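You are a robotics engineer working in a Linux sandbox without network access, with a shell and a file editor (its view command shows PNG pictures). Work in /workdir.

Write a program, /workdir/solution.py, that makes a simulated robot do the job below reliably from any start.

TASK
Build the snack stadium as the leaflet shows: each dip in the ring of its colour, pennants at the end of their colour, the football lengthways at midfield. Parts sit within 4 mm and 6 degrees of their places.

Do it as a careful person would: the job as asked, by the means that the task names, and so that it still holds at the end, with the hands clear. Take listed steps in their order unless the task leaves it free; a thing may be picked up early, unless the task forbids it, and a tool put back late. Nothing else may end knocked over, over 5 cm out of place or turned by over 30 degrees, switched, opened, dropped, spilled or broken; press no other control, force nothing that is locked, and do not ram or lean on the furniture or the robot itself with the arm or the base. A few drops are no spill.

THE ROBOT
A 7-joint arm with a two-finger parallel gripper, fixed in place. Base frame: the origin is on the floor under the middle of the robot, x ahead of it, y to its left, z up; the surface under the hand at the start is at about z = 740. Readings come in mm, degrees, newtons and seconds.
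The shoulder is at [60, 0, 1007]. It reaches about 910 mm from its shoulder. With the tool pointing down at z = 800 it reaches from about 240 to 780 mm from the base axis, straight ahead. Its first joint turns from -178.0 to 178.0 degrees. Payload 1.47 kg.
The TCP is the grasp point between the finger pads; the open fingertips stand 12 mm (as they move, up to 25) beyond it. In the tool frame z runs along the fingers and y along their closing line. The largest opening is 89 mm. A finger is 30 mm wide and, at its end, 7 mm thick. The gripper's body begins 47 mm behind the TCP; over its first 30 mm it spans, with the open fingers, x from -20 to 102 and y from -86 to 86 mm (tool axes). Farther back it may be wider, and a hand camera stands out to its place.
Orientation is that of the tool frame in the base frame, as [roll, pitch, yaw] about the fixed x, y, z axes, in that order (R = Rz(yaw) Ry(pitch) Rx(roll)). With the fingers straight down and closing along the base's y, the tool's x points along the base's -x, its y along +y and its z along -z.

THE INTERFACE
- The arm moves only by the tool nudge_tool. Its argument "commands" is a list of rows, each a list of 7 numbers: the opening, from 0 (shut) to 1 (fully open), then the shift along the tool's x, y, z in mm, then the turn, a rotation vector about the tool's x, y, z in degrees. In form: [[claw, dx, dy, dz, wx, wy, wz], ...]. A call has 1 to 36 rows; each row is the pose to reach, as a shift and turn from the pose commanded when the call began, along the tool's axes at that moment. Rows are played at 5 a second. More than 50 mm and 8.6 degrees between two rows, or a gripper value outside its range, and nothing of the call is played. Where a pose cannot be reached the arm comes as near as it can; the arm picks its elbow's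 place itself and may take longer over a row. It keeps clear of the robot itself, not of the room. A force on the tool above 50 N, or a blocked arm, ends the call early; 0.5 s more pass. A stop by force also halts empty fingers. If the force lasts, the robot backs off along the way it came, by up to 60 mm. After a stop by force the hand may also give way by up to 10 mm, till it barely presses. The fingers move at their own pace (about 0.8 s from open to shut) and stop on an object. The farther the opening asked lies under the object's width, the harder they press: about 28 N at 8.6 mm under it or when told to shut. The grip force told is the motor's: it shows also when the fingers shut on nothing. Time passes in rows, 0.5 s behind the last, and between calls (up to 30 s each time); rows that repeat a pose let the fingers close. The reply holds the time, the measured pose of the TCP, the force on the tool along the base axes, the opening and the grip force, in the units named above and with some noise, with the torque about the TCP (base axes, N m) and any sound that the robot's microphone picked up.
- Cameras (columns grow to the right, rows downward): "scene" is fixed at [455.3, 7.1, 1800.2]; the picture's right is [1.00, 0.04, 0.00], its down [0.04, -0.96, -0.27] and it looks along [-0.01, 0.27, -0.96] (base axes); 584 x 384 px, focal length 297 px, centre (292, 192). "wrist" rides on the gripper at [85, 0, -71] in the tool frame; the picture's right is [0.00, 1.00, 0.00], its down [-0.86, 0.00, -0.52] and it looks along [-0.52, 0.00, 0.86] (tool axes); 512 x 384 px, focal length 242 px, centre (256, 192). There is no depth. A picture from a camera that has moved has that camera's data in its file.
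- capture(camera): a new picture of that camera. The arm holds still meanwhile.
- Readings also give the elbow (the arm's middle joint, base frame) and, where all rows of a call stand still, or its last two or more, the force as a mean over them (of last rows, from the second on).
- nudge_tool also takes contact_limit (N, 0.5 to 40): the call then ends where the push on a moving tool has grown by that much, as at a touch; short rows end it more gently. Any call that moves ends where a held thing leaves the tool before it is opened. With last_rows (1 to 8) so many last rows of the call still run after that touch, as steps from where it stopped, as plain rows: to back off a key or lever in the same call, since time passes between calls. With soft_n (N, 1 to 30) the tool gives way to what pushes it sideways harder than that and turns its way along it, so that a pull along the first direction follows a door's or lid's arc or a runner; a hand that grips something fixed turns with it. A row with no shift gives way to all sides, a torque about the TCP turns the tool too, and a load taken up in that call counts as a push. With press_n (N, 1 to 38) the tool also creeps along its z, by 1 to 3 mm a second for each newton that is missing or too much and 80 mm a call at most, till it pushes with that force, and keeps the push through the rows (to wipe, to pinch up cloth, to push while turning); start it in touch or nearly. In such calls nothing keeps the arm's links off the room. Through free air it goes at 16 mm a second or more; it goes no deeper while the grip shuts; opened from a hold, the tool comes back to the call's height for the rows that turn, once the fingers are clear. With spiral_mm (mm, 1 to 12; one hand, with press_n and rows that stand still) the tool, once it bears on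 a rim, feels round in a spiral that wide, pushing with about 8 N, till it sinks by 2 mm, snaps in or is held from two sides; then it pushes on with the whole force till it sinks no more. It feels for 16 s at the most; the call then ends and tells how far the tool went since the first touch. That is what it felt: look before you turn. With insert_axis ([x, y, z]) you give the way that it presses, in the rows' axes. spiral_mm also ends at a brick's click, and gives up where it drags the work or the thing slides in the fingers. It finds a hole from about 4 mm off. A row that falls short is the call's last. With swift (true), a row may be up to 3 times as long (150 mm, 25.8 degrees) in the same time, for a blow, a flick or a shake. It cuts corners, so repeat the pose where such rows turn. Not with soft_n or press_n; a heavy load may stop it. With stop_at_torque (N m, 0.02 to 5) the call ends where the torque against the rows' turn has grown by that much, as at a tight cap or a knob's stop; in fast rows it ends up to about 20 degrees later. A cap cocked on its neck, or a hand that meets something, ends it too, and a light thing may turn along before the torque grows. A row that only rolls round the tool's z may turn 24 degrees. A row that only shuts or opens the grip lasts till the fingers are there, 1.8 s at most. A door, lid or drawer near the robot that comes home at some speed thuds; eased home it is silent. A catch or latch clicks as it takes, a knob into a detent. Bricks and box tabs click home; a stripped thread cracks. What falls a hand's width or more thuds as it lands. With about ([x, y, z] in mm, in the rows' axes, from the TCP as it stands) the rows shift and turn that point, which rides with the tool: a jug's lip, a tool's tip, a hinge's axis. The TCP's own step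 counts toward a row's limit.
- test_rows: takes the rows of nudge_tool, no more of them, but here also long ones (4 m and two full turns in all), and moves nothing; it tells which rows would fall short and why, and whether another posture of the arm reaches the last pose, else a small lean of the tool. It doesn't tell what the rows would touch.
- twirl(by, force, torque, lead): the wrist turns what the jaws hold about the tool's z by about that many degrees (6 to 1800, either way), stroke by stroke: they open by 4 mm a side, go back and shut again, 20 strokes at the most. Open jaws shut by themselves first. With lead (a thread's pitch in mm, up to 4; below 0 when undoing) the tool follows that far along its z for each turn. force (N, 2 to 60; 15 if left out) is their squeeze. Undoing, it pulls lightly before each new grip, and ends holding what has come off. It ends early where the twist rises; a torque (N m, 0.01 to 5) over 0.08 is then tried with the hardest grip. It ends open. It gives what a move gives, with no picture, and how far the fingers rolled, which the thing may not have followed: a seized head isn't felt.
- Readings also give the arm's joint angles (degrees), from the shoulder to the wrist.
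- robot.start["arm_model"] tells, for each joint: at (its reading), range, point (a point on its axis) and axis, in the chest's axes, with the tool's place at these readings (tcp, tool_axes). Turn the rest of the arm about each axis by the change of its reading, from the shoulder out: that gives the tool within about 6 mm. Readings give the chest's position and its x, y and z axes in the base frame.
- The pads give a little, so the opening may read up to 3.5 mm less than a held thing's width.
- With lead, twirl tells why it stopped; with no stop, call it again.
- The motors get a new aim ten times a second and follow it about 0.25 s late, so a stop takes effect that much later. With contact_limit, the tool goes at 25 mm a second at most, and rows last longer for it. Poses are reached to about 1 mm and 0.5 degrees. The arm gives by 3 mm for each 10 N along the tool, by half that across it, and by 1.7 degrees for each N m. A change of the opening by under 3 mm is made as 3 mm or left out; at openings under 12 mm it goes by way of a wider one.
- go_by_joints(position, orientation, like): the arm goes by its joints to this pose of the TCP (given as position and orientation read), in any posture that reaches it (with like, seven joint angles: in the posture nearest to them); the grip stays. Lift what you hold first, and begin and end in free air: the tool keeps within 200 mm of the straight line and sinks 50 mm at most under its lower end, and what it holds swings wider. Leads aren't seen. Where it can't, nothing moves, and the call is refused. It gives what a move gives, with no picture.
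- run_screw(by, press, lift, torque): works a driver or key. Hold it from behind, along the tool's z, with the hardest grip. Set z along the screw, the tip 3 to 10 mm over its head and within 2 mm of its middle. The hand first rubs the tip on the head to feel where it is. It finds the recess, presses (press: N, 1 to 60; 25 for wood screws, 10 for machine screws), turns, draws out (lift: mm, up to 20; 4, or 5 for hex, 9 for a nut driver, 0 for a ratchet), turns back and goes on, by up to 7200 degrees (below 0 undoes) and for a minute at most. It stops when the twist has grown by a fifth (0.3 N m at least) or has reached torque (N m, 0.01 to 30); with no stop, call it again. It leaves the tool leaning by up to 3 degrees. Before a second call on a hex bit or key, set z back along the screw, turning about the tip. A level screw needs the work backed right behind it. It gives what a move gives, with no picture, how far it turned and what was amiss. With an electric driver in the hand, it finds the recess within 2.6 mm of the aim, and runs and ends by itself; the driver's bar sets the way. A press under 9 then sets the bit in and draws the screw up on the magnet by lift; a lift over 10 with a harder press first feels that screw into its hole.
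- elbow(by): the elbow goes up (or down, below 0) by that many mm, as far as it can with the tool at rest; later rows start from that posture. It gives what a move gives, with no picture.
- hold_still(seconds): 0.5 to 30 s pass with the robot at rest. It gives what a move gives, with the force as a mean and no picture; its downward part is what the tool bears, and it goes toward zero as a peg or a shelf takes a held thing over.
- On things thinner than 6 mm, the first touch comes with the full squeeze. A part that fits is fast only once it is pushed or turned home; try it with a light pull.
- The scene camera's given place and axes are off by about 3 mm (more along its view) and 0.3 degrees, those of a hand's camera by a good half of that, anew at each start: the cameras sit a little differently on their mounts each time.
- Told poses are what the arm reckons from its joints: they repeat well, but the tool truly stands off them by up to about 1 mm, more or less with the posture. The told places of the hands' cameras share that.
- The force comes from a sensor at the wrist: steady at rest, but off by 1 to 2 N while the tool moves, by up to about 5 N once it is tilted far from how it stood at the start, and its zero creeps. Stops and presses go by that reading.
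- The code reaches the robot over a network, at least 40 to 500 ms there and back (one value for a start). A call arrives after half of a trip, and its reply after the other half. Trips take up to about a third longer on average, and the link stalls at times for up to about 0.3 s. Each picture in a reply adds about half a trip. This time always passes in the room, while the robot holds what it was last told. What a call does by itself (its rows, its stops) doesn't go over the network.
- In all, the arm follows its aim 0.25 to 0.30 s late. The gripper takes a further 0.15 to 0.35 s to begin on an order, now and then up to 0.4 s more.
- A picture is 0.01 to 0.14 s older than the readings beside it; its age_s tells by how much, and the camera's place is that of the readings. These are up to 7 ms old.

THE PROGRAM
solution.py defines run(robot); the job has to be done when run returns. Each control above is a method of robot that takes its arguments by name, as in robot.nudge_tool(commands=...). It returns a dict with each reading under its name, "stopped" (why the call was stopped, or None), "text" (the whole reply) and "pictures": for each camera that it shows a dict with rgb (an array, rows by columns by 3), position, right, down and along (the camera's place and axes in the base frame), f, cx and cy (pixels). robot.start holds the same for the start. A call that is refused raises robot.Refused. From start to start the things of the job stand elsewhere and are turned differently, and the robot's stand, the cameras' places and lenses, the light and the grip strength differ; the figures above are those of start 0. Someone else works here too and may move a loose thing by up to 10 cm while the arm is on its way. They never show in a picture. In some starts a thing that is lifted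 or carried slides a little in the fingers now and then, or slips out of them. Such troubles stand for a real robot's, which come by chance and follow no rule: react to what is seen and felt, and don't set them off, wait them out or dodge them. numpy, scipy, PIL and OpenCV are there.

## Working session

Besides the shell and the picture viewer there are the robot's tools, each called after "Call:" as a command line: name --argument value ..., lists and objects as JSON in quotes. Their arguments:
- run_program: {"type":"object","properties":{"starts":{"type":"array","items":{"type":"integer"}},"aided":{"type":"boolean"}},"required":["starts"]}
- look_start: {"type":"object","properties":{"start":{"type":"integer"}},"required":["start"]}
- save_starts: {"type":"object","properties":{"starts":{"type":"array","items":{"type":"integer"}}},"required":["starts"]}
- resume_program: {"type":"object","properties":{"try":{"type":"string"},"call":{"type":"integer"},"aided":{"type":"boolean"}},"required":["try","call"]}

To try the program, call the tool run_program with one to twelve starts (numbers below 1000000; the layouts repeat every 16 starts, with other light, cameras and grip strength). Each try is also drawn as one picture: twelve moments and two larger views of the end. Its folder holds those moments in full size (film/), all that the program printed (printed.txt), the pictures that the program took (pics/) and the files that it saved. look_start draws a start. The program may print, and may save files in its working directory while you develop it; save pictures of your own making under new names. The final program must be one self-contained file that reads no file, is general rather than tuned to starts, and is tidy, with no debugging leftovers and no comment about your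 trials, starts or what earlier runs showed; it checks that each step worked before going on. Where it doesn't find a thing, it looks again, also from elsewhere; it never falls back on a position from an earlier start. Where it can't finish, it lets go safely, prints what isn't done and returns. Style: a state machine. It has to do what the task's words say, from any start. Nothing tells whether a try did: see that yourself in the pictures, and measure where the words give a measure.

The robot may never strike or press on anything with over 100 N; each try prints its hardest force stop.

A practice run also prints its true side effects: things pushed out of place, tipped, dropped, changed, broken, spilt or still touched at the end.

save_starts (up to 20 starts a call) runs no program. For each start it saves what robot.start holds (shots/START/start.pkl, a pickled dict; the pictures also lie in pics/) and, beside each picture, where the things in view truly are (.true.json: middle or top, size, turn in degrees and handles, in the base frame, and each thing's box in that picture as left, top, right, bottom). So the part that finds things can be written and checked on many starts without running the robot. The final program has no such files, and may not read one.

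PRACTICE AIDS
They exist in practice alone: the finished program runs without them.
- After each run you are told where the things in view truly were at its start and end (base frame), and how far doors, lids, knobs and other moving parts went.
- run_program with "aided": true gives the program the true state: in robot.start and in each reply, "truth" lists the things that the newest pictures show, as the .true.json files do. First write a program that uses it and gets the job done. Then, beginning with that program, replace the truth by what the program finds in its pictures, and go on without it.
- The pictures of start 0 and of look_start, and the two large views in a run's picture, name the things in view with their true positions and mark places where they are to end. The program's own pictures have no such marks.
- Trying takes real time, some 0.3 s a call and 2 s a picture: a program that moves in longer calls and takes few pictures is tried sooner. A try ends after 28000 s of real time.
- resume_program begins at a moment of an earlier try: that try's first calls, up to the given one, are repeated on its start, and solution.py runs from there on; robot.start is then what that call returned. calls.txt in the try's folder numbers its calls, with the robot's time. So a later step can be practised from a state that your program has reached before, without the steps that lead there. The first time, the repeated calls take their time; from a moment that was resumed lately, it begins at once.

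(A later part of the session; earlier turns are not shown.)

```bash
cd /workdir && wc -l src/*.py && cat src/_head.py src/a_geometry.py src/b_shapes.py src/c_vision.py
```

```text
    13 src/_head.py
    74 src/a_geometry.py
   326 src/b_shapes.py
   288 src/c_vision.py
   134 src/d_parts.py
   111 src/e_hunt.py
   210 src/e_world.py
   158 src/f_arm.py
   149 src/g_plan.py
   618 src/h_job.py
  2081 total
"""Builds the snack stadium of the leaflet."""

from contextlib import suppress
from dataclasses import dataclass, field
from enum import Enum, auto
from functools import cached_property, lru_cache
from itertools import chain, islice, product

import cv2
import numpy as np
from scipy.optimize import least_squares
from scipy.spatial import ConvexHull
from scipy.spatial.transform import Rotation
# ---------------------------------------------------------------- geometry

UP = np.array([0.0, 0.0, 1.0])
inv = np.linalg.inv
norm = np.linalg.norm


def pose(position=(0, 0, 0), rotation=np.eye(3)):
    T = np.eye(4)
    T[:3, :3], T[:3, 3] = rotation, position
    return T


def shift(x, y, z):
    return pose((x, y, z))


def turn(axis, degrees):
    return pose(rotation=Rotation.from_euler(axis, degrees, degrees=True).as_matrix())


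def flat(x, y, z, yaw):
    return shift(x, y, z) @ turn("z", yaw)


def raised(T, mm):
    return shift(0, 0, mm) @ T


def twist(step):
    """The pose of six numbers: a shift in mm and a rotation vector in degrees."""
    return pose(step[:3], Rotation.from_rotvec(step[3:], degrees=True).as_matrix())


def twists(steps):
    poses = np.tile(np.eye(4), (len(steps), 1, 1))
    poses[:, :3, :3], poses[:, :3, 3] = Rotation.from_rotvec(steps[:, 3:], degrees=True).as_matrix(), steps[:, :3]
    return poses


def untwist(T):
    return np.r_[T[:3, 3], Rotation.from_matrix(T[:3, :3]).as_rotvec(degrees=True)]


def apply(T, points):
    return np.asarray(points, float) @ T[:3, :3].T + T[:3, 3]


def unit(v):
    return v / np.maximum(norm(v, axis=-1, keepdims=True), 1e-9)


def wrap(degrees):
    return (degrees + 180) % 360 - 180


def bearing(v):
    return np.degrees(np.arctan2(v[1], v[0]))


def swing(a, b):
    """The smallest turn that takes direction a to direction b."""
    axis = np.cross(a, b)
    return twist(np.r_[0, 0, 0, unit(axis) * np.degrees(np.arctan2(norm(axis), a @ b))])


def about(point, T):
    return shift(*point) @ T @ shift(*-np.asarray(point, float))


def gap(A, B):
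    """Distance in mm and angle in degrees between two poses."""
    step = untwist(inv(A) @ B)
    return norm(step[:3]), norm(step[3:])
# ---------------------------------------------------------------- shapes

def rectangle(hx, hy, z, x=0, y=0):
    return np.array([(x + a * hx, y + b * hy, z) for a, b in ((1, 1), (-1, 1), (-1, -1), (1, -1))], float)


def circle(r, z, x=0, y=0, n=16):
    a = np.arange(n) * 2 * np.pi / n
    return np.c_[x + r * np.cos(a), y + r * np.sin(a), np.full(n, z)]


def lattice(*axes):
    return np.stack(np.meshgrid(*axes, indexing="ij"), -1).reshape(-1, len(axes)).astype(float)


def span(low, high, step):
    return np.linspace(low, high, int(np.ceil((high - low) / step)) + 1)


class Shape:
    """A rigid thing in its own frame: edges to look for, convex solids, and spots of known paint."""

    def __init__(self, spacing=2.5, **coats):
        """Coats name the paints of its surface, each with the height where it begins."""
        self.spacing, self.coats = spacing, coats
        self.points = self.directions = self.corners = np.zeros((0, 3))
        self.lathes, self.fillings, self.solids, self.spots, self.marks = [], [], [], [], []

    def edges(self, points, directions):
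        self.points = np.r_[self.points, points]
        self.directions = np.r_[self.directions, unit(np.broadcast_to(directions, points.shape))]

    def line(self, a, b):
        length = norm(b - a)
        rim = min(2.0, 0.3 * length)
        self.edges(a + unit(b - a) * span(rim, length - rim, self.spacing)[:, None], b - a)

    def loop(self, corners):
        for a, b in zip(corners, np.roll(corners, -1, 0)):
            self.line(a, b)

    def ring(self, r, z, x=0, y=0):
        points = circle(r, z, x, y, max(12, int(6.3 * r / self.spacing)))
        self.edges(points, np.cross(UP, points - (x, y, z)))

    def solid(self, *corners):
        corners = np.concatenate(corners)
        self.solids.append((corners, np.unique(ConvexHull(corners).equations.round(4), axis=0)))
        self.corners = np.r_[self.corners, corners]

    def cage(self, a, b):
        self.loop(a)
        self.loop(b)
        for p, q in zip(a, b):
            self.line(p, q)

    def box(self, hx, hy, z0, z1, x=0, y=0, edges=True):
        ends = rectangle(hx, hy, z0, x, y), rectangle(hx, hy, z1, x, y)
        self.solid(*ends)
        if edges:
            self.cage(*ends)

    def lathe(self, radii, heights, frame=np.eye(4)):
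        """A convex body of revolution about the frame's z; its edges depend on the viewpoint."""
        z = span(heights[0], heights[-1], self.spacing)
        r = np.interp(z, heights, radii)
        self.lathes.append((frame, (r[1:] + r[:-1]) / 2, (z[1:] + z[:-1]) / 2, np.diff(r) / np.diff(z)))
        self.solid(*(apply(frame, circle(0.97 * a, b, n=12)) for a, b in list(zip(radii, heights))))

    def filling(self, r, z, brim):
        """The edge of what fills a cup, which shows only against the far wall."""
        self.fillings.append((circle(r, z, n=int(6.3 * r / self.spacing)), r, brim))

    def paint(self, name, xs, ys, zs, weight=1.0):
        """Spots that show this paint, or with a negative weight spots that must not."""
        self.spots.append((name, lattice(xs, ys, zs), weight))

    def mark(self, normal, light, dark, hue=(0.3, 0.4, 0.3)):
        """Spots on one face that are light and dark in this hue; they tell apart poses with the same outline."""
        self.marks.append((np.array(normal, float), hue, light, dark))

    @cached_property
    def middle(self):
        return shift(0, 0, self.corners[:, 2].max() / 2)

    @cached_property
    def skin(self):
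        """Points all over the solids' faces."""
        points = []
        for corners, _ in self.solids:
            for a, b, c in corners[ConvexHull(corners).simplices]:
                n = int(max(norm(b - a), norm(c - a), norm(c - b)) / 6) + 1
                u, v = lattice(range(n + 1), range(n + 1)).T / n
                points.append((a + np.outer(u, b - a) + np.outer(v, c - a))[u + v < 1.001])
        points = np.concatenate(points)
        return points[np.unique(np.round(points / 3), axis=0, return_index=True)[1]]

    @cached_property
    def rests(self):
        """The turns in which it can lie on a level top, and how likely each is."""
        hull, centre = ConvexHull(self.corners), self.skin.mean(0)
        planes, face = np.unique(hull.equations.round(2), axis=0, return_inverse=True)
        a, b, c = self.corners[hull.simplices].transpose(1, 0, 2)
        normals = unit(planes[:, :3])
        feet = centre + normals * ((self.corners - centre) @ normals.T).max(0)[:, None]
        stable = (feet @ hull.equations[:, :3].T + hull.equations[:, 3]).max(1) < 0.5
        weights = np.sqrt(np.bincount(face.ravel(), norm(np.cross(b - a, c - a), axis=1)))[stable]
        return np.array([swing(normal + 1e-6, -UP) for normal in normals[stable]]), weights / weights.sum()

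    def unlike(self, A, B):
        """How far the thing sticks out of itself between two poses, or its ends are apart."""
        step = inv(A) @ B
        return max(-self.depth(apply(step, self.corners)).min(), norm(step[:3, 2] - UP) * self.middle[2, 3])

    def depth(self, points):
        """How deep each point lies inside the solids; below 0 outside."""
        return np.max([-(points @ planes[:, :3].T + planes[:, 3]).max(1) for _, planes in self.solids], 0)

    def outline(self, eye):
        """Edge points and their directions for an eye given in the thing's frame."""
        points, directions = [self.points], [self.directions]
        for frame, r, z, slope in self.lathes:
            e = apply(inv(frame), eye)
            cosine = (r + slope * (e[2] - z)) / max(np.hypot(e[0], e[1]), 1e-6)
            keep = abs(cosine) < 1
            for side in (1, -1):
                a = np.arctan2(e[1], e[0]) + side * np.arccos(cosine[keep])
                p = np.c_[r[keep] * np.cos(a), r[keep] * np.sin(a), z[keep]]
                points.append(apply(frame, p))
                directions.append(unit(np.cross(np.c_[np.cos(a), np.sin(a), -slope[keep]], e - p)) @ frame[:3, :3].T)
        for edge, r, brim in self.fillings:
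            seen = edge + (eye - edge) * (brim - edge[0, 2]) / max(eye[2] - edge[0, 2], 10)
            keep = norm(seen[:, :2], axis=1) < r
            points.append(seen[keep])
            directions.append(unit(np.cross(UP, edge[keep])))
        return np.concatenate(points), np.concatenate(directions)


DECK = 12.0
RINGS = {"red": (-62, 74), "green": (62, 74), "yellow": (-62, -74), "white": (62, -74)}
CORNERS = [(-150, 110), (150, 110), (150, -110), (-150, -110)]
GOAL_PEGS = [(-113, 0), (113, 0)]
TOWER_HEIGHT, WALL_HEIGHT, FOOTBALL_AXIS = 75.0, 58.0, 17.9


def board_shape():
    s = Shape(4)
    s.box(169.4, 129.5, 0, DECK - 0.3, edges=False)
    s.loop(rectangle(169.4, 129.5, DECK - 0.3))
    s.loop(rectangle(132.5, 39.4, DECK + 0.55))
    for colour, (x, y) in RINGS.items():
        s.solid(circle(27.5, DECK, x, y), circle(27.5, DECK + 6, x, y))
        s.paint(colour, span(x - 12, x + 12, 8), span(y - 12, y + 12, 8), [DECK], 0.5)
    for places, half, top, height in ((CORNERS, 6.05, 4.25, 30.3), (GOAL_PEGS, 5.05, 3.2, 12.4)):
        for x, y in places:
            foot, neck, head = (rectangle(w, w, DECK + z, x, y) for w, z in ((half, 0), (half, height - 3.2), (top, height)))
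            s.solid(foot, neck, head)
            s.cage(foot, neck)
    s.paint("grass", span(-83, 83, 18.5), span(-30, 30, 10), [DECK])
    s.paint("blue", [-125, -100], span(-30, 30, 6), [DECK])
    s.paint("orange", [125, 100], span(-30, 30, 6), [DECK])
    s.paint("wood", span(-120, 120, 10), [-116, 116], [DECK])
    return s


def dip_shape(colour):
    s = Shape(slate=0, **{colour: 35})
    s.lathe([22.2, 23.6], [2, 30])
    s.solid(circle(24.6, 31), circle(24.6, 35.4))
    s.ring(21.25, 0.8)
    s.ring(25, 35.5)
    s.ring(22.65, 35.5)
    s.filling(22.35, 32.9, 35.5)
    s.paint(colour, span(-12, 12, 4), span(-12, 12, 4), [35.5])
    return s


def goal_shape():
    s = Shape(lemon=0)
    s.box(13.9, 13.9, 0, 17)
    s.box(4.4, 4.4, 17, 60)
    s.box(5.9, 31.9, 60, 70)
    for y in (-29.25, 29.25):
        s.lathe([2.9, 2.9], [70, 103.2], shift(0, y, 0))
        s.ring(2.9, 103.2, 0, y)
    s.paint("lemon", [-3, 0, 3], span(-28, 28, 3), [70])
    s.paint("lemon", [-11, 11], span(-11, 11, 3), [17], 0.5)
    return s


def football_shape():
    s = Shape(brown=0)
    t = np.sin(np.linspace(-1.4, 1.4, 11))
    s.lathe(21.7 * (1 - abs(t) ** 2.23) ** 0.73, 35.45 * t, shift(0, 0, FOOTBALL_AXIS) @ turn("y", 90))
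    s.paint("brown", span(-16, 16, 4), [-14, -11, 11, 14], [30], 0.6)
    s.paint("brown", [-27, -24, 24, 27], [-3, 0, 3], [28], 0.4)
    s.mark(UP, lattice(span(-10, 10, 2), [0], [39]), lattice(span(-10, 10, 4), [-11, 11], [36]))
    return s


def tower_shape():
    def section(half, slot, z):
        side = [(half, -half, z), (half, -slot, z), (11, -slot, z), (11, slot, z), (half, slot, z)]
        return np.concatenate([apply(turn("z", a), side) for a in (0, 90, 180, 270)])

    s = Shape(slate=0)
    s.loop(section(17.35, 3.5, 0))
    s.loop(section(17.95, 3.5, TOWER_HEIGHT))
    for foot, top in zip(section(17.7, 3.9, 0), section(17.7, 3.9, TOWER_HEIGHT)):
        s.line(foot, top)
    s.ring(6.3, TOWER_HEIGHT)
    s.loop(rectangle(6.5, 6.5, 0))
    s.box(10.95, 10.95, 0.3, TOWER_HEIGHT, edges=False)
    for x, y in lattice([-10.63, 10.63], [-10.63, 10.63]):
        s.box(6.67, 6.67, 0.3, TOWER_HEIGHT, x, y, edges=False)
    s.paint("slate", [-15, -11, -8, 8, 11, 15], [-15, -11, -8, 8, 11, 15], [TOWER_HEIGHT])
    s.mark(-UP, circle(7.6, 0, n=4), rectangle(5.4, 5.4, 0))
    s.mark(UP, rectangle(5.4, 5.4, TOWER_HEIGHT), circle(5.6, TOWER_HEIGHT, n=4))
    return s


def wall_shape(half):
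    s = Shape(grass=0, crowd=9, black=51, wood=57)
    s.box(half, 3, 0.3, WALL_HEIGHT - 0.3)
    s.paint("wood", span(3 - half, half - 3, 2), [0], [WALL_HEIGHT])
    s.paint("wood", np.r_[span(-half - 20, -half - 3, 2), span(half + 3, half + 20, 2)], [0], [WALL_HEIGHT], -0.5)
    for side in (1, -1):
        s.mark((0, side, 0), *(lattice(span(-90, 90, 10), [3 * side], [z]) for z in (5, 53)), hue=(-1, 2, -1))
    return s


def scoreboard_shape():
    s = Shape(black=0)
    section = np.array([(0, 10.7, 0), (0, 10.7, 54), (0, -10.7, 54), (0, -10.7, 0),
                        (0, -3.6, 0), (0, -3.6, 13.6), (0, 3.6, 13.6), (0, 3.6, 0)])
    s.cage(section - (44.6, 0, 0), section + (44.6, 0, 0))
    s.box(44.6, 10.7, 13.6, 54, edges=False)
    for y in (-7.15, 7.15):
        s.box(44.6, 3.55, 0, 13.6, 0, y, edges=False)
    s.paint("black", span(-40, 40, 4), span(-7, 7, 3.5), [54])
    for side in (1, -1):
        s.mark((0, side, 0), *(lattice(span(-38, 38, 2), [10.7 * side], [z]) for z in (45, 9)))
    return s


def pennant_shape(colour):
    """The flag points along x."""
    s = Shape(2, wood=0, **{colour: 55})
    s.lathe([5.85, 5.85], [1, 54.6])
    s.lathe([6.05, 6.05], [54.6, 86.9])
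    for r, z in ((5.85, 0.5), (6.05, 54.6), (6.05, 86.9), (4.2, 89.6)):
        s.ring(r, z)
    s.solid(circle(5.8, 86.9, n=8), circle(4.2, 89.6, n=8))
    flag = np.array([(6, 0, 56.3), (48.8, 0, 70.2), (6, 0, 84.7)])
    s.solid(flag + (0, 1, 0), flag - (0, 1, 0))
    for y in (-1, 1):
        s.line(flag[0] + (0, y, 0), flag[1] + (0, y, 0))
        s.line(flag[1] + (0, y, 0), flag[2] + (0, y, 0))
    s.paint("wood", [-2, 0, 2], [-2, 0, 2], [89])
    s.paint(colour, span(8, 40, 2), [0], [70])
    s.paint(colour, span(8, 20, 2), [0], [64], 0.5)
    s.paint(colour, span(8, 20, 2), [0], [77], 0.5)
    return s


def holder_shape():
    s = Shape(4)
    s.box(82, 22, 0, 28)
    s.paint("wood", span(-76, 76, 6), [-16, -10, 10, 16], [28])
    s.paint("wood", span(-76, 76, 6), [-34, 34], [28], -0.3)
    s.paint("wood", [-94, 94], span(-16, 16, 4), [28], -0.3)
    return s


def rack_bay_shape():
    """The stretch of the rack that bears one wall."""
    s = Shape()
    s.box(80, 20, 0, 7.5)
    for x, y in lattice([-70, 70], [-8, 8]):
        s.box(7, 3.7, 7.5, 24, x, y)
    return s


def leaflet_shape():
    s = Shape(8)
    sheet = apply(turn("x", 60), rectangle(210, 148.5, 0, 0, 148.5))
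    s.loop(sheet)
    s.solid(sheet, sheet[:2] * (1, 1, 0))
    for up in span(15, 280, 45):
        s.paint("paper", span(-195, 195, 15), [up * 0.5], [up * 0.866])
    for up in span(15, 280, 90):
        s.paint("paper", [-235, 235], [up * 0.5], [up * 0.866], -0.5)
    s.paint("paper", span(-195, 195, 15), [-15], [0], -2)
    return s


def fingertip(opening):
    """How far the fingertips stand beyond the TCP."""
    return np.sqrt(3025 - (opening / 2 - 9) ** 2) - 29.9
< truncated lines 399-432 >
...1, 0]])


def tint(rgb):
    """Two ratios of colour, which light and shade hardly change, and the brightness."""
    r, g, b = np.log(np.moveaxis(np.asarray(rgb, np.float32), -1, 0).clip(0) + 15)
    return r - g, b - g, (r + g + b) / 3


def likeness(tints, paint):
    red, blue, light = tint(PAINTS[paint])
    widths = 0.07 + 0.2 * abs(red), 0.07 + 0.3 * abs(blue), 0.45
    return np.exp(-0.5 * sum(((a - b) / w) ** 2 for a, b, w in zip(tints, (red, blue, light), widths)))


def told_camera(shot):
    return pose(shot["position"], Rotation.from_matrix(np.c_[shot["right"], shot["down"], shot["along"]]).as_matrix())


class Picture:
    """A picture of the wrist camera, with where camera and hand were."""

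    def __init__(self, shot, camera, tool, opening):
        self.camera, self.tool = camera, tool
        self.lens = np.array([[shot["f"], 0, shot["cx"] - 0.5], [0, shot["f"], shot["cy"] - 0.5], [0, 0, 1]])
        self.image = cv2.GaussianBlur(np.asarray(shot["rgb"], np.float32), (0, 0), 0.6)
        self.fingers = [(fingers_shape(round(opening)), tool)]
        self.clear = np.zeros(self.image.shape[:2], np.float32)
        self.clear[2:366, 2:-2] = 1
        for corners, _ in self.fingers[0][0].solids:
            cv2.fillConvexPoly(self.clear, cv2.convexHull(self.project(apply(tool, corners)).round().astype(np.int32)), 0)
        self.clear = cv2.erode(self.clear, np.ones((5, 5)))

    @property
    def eye(self):
        return self.camera[:3, 3]

    @cached_property
    def tints(self):
        return tint(self.image)

    def project(self, points):
        q = apply(inv(self.camera), points) @ self.lens.T
        return q[..., :2] / np.maximum(q[..., 2:], 1.0)

    def inside(self, uv):
        return (uv > 4).all(-1) & (uv[..., 0] < self.image.shape[1] - 5) & (uv[..., 1] < 364)

    def plan_view(self, source, corner, cell, size, z):
        """Source, laid onto a level grid at height z; columns run along x and rows along y."""
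        grid = np.array([[cell, 0, corner[0]], [0, cell, corner[1]], [0, 0, z], [0, 0, 1]])
        return cv2.warpPerspective(source, self.lens @ inv(self.camera)[:3] @ grid, tuple(size),
                                   flags=cv2.INTER_LINEAR | cv2.WARP_INVERSE_MAP)


def sample(image, uv):
    uv = uv.astype(np.float32)
    return cv2.remap(image, uv[..., 0], uv[..., 1], cv2.INTER_CUBIC, borderMode=cv2.BORDER_REPLICATE)


def hidden(points, eye, bodies, margin):
    """Which points lie behind the solids of the bodies, each grown by margin."""
    result = np.zeros(len(points), bool)
    for shape, at in bodies:
        p, e = apply(inv(at), points), apply(inv(at), eye)
        low, high = shape.corners.min(0), shape.corners.max(0)
        middle = (low + high) / 2 - e
        near = np.flatnonzero(norm(np.cross(unit(p - e), middle), axis=1) < norm(high - low) / 2 + 3)
        for _, planes in shape.solids if len(near) else ():
            a = p[near] @ planes[:, :3].T + planes[:, 3] - margin
            b = e @ planes[:, :3].T + planes[:, 3] - margin
            t = a / np.where(a == b, 1e-9, a - b)
            result[near] |= np.where(a > b, t, 0).max(1).clip(0) < np.where(a <= b, t, 1).min(1).clip(None, 1)
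    return result


def visible_edges(shape, at, picture, others):
    """The thing's edge points that the picture can show: in space, in the picture, and their normals there."""
    points, directions = shape.outline(apply(inv(at), picture.eye))
    points, directions = apply(at, points), directions @ at[:3, :3].T
    uv = picture.project(points)
    along = picture.project(points + 0.1 * directions) - uv
    keep = picture.inside(uv) & (norm(along, axis=1) * norm(points - picture.eye, axis=1) > 0.02 * picture.lens[0, 0])
    keep[keep] = ~hidden(points[keep], picture.eye, [(shape, at)], -0.2)
    keep[keep] = ~hidden(points[keep] + 3 * unit(picture.eye - points[keep]), picture.eye, others + picture.fingers, 0.7)
    return points[keep], uv[keep], unit(along[keep]) @ QUARTER


def nearest_edges(picture, uv, normals, reach):
    """Offset along each normal to the likeliest edge within reach, and that edge's strength."""
    steps = np.arange(-reach - 1, reach + 1.01, 0.5)
    across = uv[:, None] + normals[:, None] * steps[:, None]
    along = (normals @ QUARTER)[:, None]
    profile = sum(sample(picture.image, across + k * along) for k in (-1, 0, 1)) / 3
    slope = norm(profile[:, 2:] - profile[:, :-2], axis=2)
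    peaks = (slope[:, 1:-1] >= slope[:, 2:]) & (slope[:, 1:-1] > slope[:, :-2])
    rank = peaks * np.sqrt(slope[:, 1:-1]) * np.exp(-0.7 * (steps[2:-2] / reach) ** 2)
    best, rows = rank.argmax(1) + 1, np.arange(len(uv))
    a, b, c = (slope[rows, best + k] for k in (-1, 0, 1))
    return steps[best + 1] + 0.25 * (a - c) / np.minimum(a - 2 * b + c, -1e-6), b * peaks.any(1)


@lru_cache(None)
def scatter(x=0, y=0, z=0, pitch=0, yaw=0):
    """A grid of small moves that reaches this far (mm, degrees) each way."""
    steps = [span(-far, far, step) if far else [0] for far, step in ((x, 1), (y, 1), (z, 1), (0, 1), (pitch, 2), (yaw, 2))]
    return np.array([twist(step) for step in lattice(*steps)])


def seek(shape, start, pictures, moves, others=()):
    """Of the start moved by each of the moves (base frame), the pose whose edges lie best on the pictures'."""
    scores = np.zeros(len(moves))
    for picture in pictures:
        points, _, normals = visible_edges(shape, start, picture, list(others))
        if len(points) >= 25:
            chosen = slice(None, None, len(points) // 150 + 1)
            uv = picture.project(points[chosen] @ moves[:, :3, :3].transpose(0, 2, 1) + moves[:, None, :3, 3])
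            across, along = (norm(sample(picture.image, uv + d) - sample(picture.image, uv - d), axis=2)
                             for d in (normals[chosen], normals[chosen] @ QUARTER))
            scores += ((across - along).clip(0) / (across + 15)).mean(1)
    poses = moves @ start
    return poses[np.argmax(scores - 0.001 * norm(poses[:, :3, 3] - start[:3, 3], axis=1))]


@dataclass
class Fit:
    at: np.ndarray
    support: float = 0.0
    count: int = 0


def fit(shape, start, pictures, spread, others=(), frame=None, reaches=(4, 3, 2, 1.5, 1.5), prior=None):
    """Draw the thing's edges onto those in the pictures.

    Spread tells how far (mm and degrees, along and about the frame's axes) it may be from the prior pose.
    """
    prior = start if prior is None else prior
    frame = prior if frame is None else frame
    stiffness = np.diag(1 / np.square(spread))
    result = Fit(start)
    for reach in reaches:
        rows, offsets, strengths = [], [], []
        for picture in pictures:
            points, uv, normals = visible_edges(shape, result.at, picture, list(others))
            if len(points) == 0:
                continue
            offset, strength = nearest_edges(picture, uv, normals, reach)
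            pull = np.stack([((picture.project(points + 0.01 * axis) - uv) * normals).sum(1) * 100 for axis in frame[:3, :3].T], 1)
            rows.append(np.c_[pull, np.radians(np.cross(apply(inv(frame), points), pull))])
            offsets.append(offset)
            strengths.append(strength)
        if sum(map(len, rows)) < 8:
            return Fit(start)
        J, offset, strength = map(np.concatenate, (rows, offsets, strengths))
        so_far = untwist(inv(frame) @ result.at @ inv(prior) @ frame)
        trust = np.clip((strength - 2) / 12, 0, 1)
        step = np.zeros(6)
        for _ in range(6):
            weight = trust / (1 + ((offset - J @ step) / (0.3 * reach)) ** 2) ** 2 / reach ** 2 * 2
            information = J.T @ (J * weight[:, None])
            step = np.linalg.solve(information + stiffness, J.T @ (weight * offset) - stiffness @ so_far)
        good = (abs(offset - J @ step) < 0.7) * np.clip((strength - 2) / 6, 0, 1)
        result = Fit(frame @ twist(step) @ inv(frame) @ result.at, good.mean(), len(good))
    return result


def calibrate(pictures, fits):
    """How the wrist camera sits off its told place, from views of one thing out of different directions."""
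    def misfit(x):
        mount, thing = twist(x[:6]), fits[0].at @ twist(x[6:])
        terms = [x[:6] / [1.5, 1.5, 1.5, 0.15, 0.15, 0.15]]
        for picture, seen in zip(pictures, fits):
            error = untwist(inv(thing) @ picture.camera @ mount @ inv(picture.camera) @ seen.at)
            terms.append(error / [0.3, 0.3, 0.3, 0.07, 0.07, 0.05])
        return np.concatenate(terms)

    best = least_squares(misfit, np.zeros(12), loss="soft_l1", f_scale=2).x
    return twist(best[:6]), fits[0].at @ twist(best[6:])


def paint_match(shape, at, pictures, others=()):
    """How well the thing's painted spots show their paints, from 0 to 1."""
    total = weights = 0.0
    for paint, spots, weight in shape.spots:
        points, seen = apply(at, spots), []
        for picture in pictures:
            uv = picture.project(points)
            shown = picture.inside(uv) & ~hidden(points + UP, picture.eye, list(others) + picture.fingers, 0.5)
            if shown.any():
                seen.extend(likeness(tint(sample(picture.image, uv[None, shown])), paint)[0])
        if seen:
            total, weights = total + weight * np.mean(seen), weights + max(weight, 0)
    return total / max(weights, 0.1)


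def mark_match(shape, at, pictures, others):
    """Above 0 where the thing's marks show as they should, below 0 where they don't; squarer and nearer views count more."""
    total = 0.0
    for picture in pictures:
        for normal, hue, *spots in shape.marks:
            spots = [apply(at, points) for points in spots]
            sight = picture.eye - spots[0].mean(0)
            weight = (max(at[:3, :3] @ normal @ unit(sight), 0) * 250 / norm(sight)) ** 2
            shown = [points[picture.inside(picture.project(points)) & ~hidden(points + 3 * unit(sight), picture.eye, others + picture.fingers, 1)]
                     for points in spots]
            if weight > 0.02 and all(len(part) > 0.6 * len(points) for part, points in zip(shown, spots)):
                light, dark = (np.mean(np.log(sample(picture.image, picture.project(points)[None]).clip(0) + 15) @ hue) for points in shown)
                total += weight * (light - dark - 0.05)
    return total


def edge_tensor(image):
    """Each pixel's slope of colour: its direction as a doubled angle (two maps) and its squared strength."""
    gx, gy = (cv2.Sobel(image, -1, *order, scale=0.25) for order in ((1, 0), (0, 1)))
    return np.dstack([part @ np.ones(3, np.float32) for part in (gx * gx - gy * gy, 2 * gx * gy, gx * gx + gy * gy)])


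class Sweep:
    """Several pictures laid onto level grids: whatever lies at a grid's height looks the same in all of them."""

    def __init__(self, pictures, middle, half, cell):
        self.pictures, self.cell = pictures, cell
        self.corner = np.asarray(middle[:2]) - half
        self.size = np.full(2, int(2 * half / cell) + 1)
        self.levels = {}

    def cover(self, z):
        return [picture.plan_view(picture.clear, self.corner, self.cell, self.size, z) for picture in self.pictures]

    def level(self, z):
        """Edge directions as doubled angles (two maps)."""
        if z not in self.levels:
            edges, cover = np.zeros((*self.size, 2), np.float32), self.cover(z)
            for picture, weight in zip(self.pictures, cover):
                x, y, width, height = cv2.boundingRect((weight > 0).astype(np.uint8))
                if width:
                    size, window = np.array([width, height]), np.s_[y:y + height, x:x + width]
                    fine = picture.plan_view(picture.image, self.corner + self.cell * np.array([x - 0.25, y - 0.25]), self.cell / 2, 2 * size, z)
                    tensor = cv2.GaussianBlur(cv2.resize(edge_tensor(fine), tuple(size), interpolation=cv2.INTER_AREA), (3, 3), 0.6)
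                    edges[window] += tensor[..., :2] * (weight[window] / (tensor[..., 2] + 150))[..., None]
            self.levels[z] = edges / (sum(cover) + 0.2)[..., None]
        return self.levels[z]

    def painted(self, paint, z):
        cover = self.cover(z)
        views = (picture.plan_view(likeness(picture.tints, paint).astype(np.float32), self.corner, self.cell, self.size, z)
                 for picture in self.pictures)
        return sum(view * weight for view, weight in zip(views, cover)) / (sum(cover) + 0.2)

    def correlate(self, source, points, weights):
        cells = np.round(points[:, :2] / self.cell).astype(int)
        radius = abs(cells).max()
        kernel = np.zeros((2 * radius + 1,) * 2, np.float32)
        np.add.at(kernel, (cells[:, 1] + radius, cells[:, 0] + radius), weights)
        return cv2.filter2D(source.astype(np.float32), -1, kernel, borderType=cv2.BORDER_CONSTANT)

    def candidates(self, shape, rest, period, most):
        """The likeliest poses of a thing that lies as in rest, but anywhere and turned by up to period degrees."""
        points, directions = shape.outline(apply(inv(rest), rest[:3, 3] + 1e4 * UP))
        points, directions = apply(rest, points), directions @ rest[:3, :3].T
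        eyes = circle(300, rest[2, 3] + 600, n=5)
        keep = (abs(directions[:, 2]) < 0.3) & (sum(~hidden(points, eye, [(shape, rest)], -1.5) for eye in eyes) >= 4)
        points, doubled = points[keep], 2 * np.arctan2(directions[keep, 1], directions[keep, 0]) + np.pi
        heights = 3 * np.round(points[:, 2] / 3)
        levels, counts = np.unique(heights, return_counts=True)
        levels = levels[counts > 0.25 * counts.max()]
        paints = [(self.painted(paint, 3 * round(apply(rest, spots)[:, 2].mean() / 3)), apply(rest, spots), weight)
                  for paint, spots, weight in shape.spots]
        size = norm(points[:, :2], axis=1).max()
        yaws = span(0, period, np.degrees(2.5 * self.cell / size))[:-1] if period else [0]
        best, which = np.zeros((2, *self.size), np.float32)
        for yaw in yaws:
            turned, angles = apply(turn("z", yaw), points), doubled + 2 * np.radians(yaw)
            edge = sum(self.correlate(self.level(z)[..., k], turned[heights == z], wave(angles[heights == z]) / np.isin(heights, levels).sum())
                       for z in levels for k, wave in enumerate((np.cos, np.sin)))
            colour = sum(self.correlate(source, apply(turn("z", yaw), spots), weight / len(spots)) for source, spots, weight in paints)
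            score = edge.clip(0) * colour.clip(0) / sum(max(weight, 0) for *_, weight in paints)
            best, which = np.maximum(best, score), np.where(score > best, yaw, which)
        rows, columns = np.nonzero((best == cv2.dilate(best, np.ones((9, 9)))) & (best > 0.01))
        order = np.argsort(-best[rows, columns])[:most]
        return [(best[r, c], flat(*self.corner + self.cell * np.array([c, r]), 0, which[r, c]) @ rest)
                for r, c in zip(rows[order], columns[order])]
```

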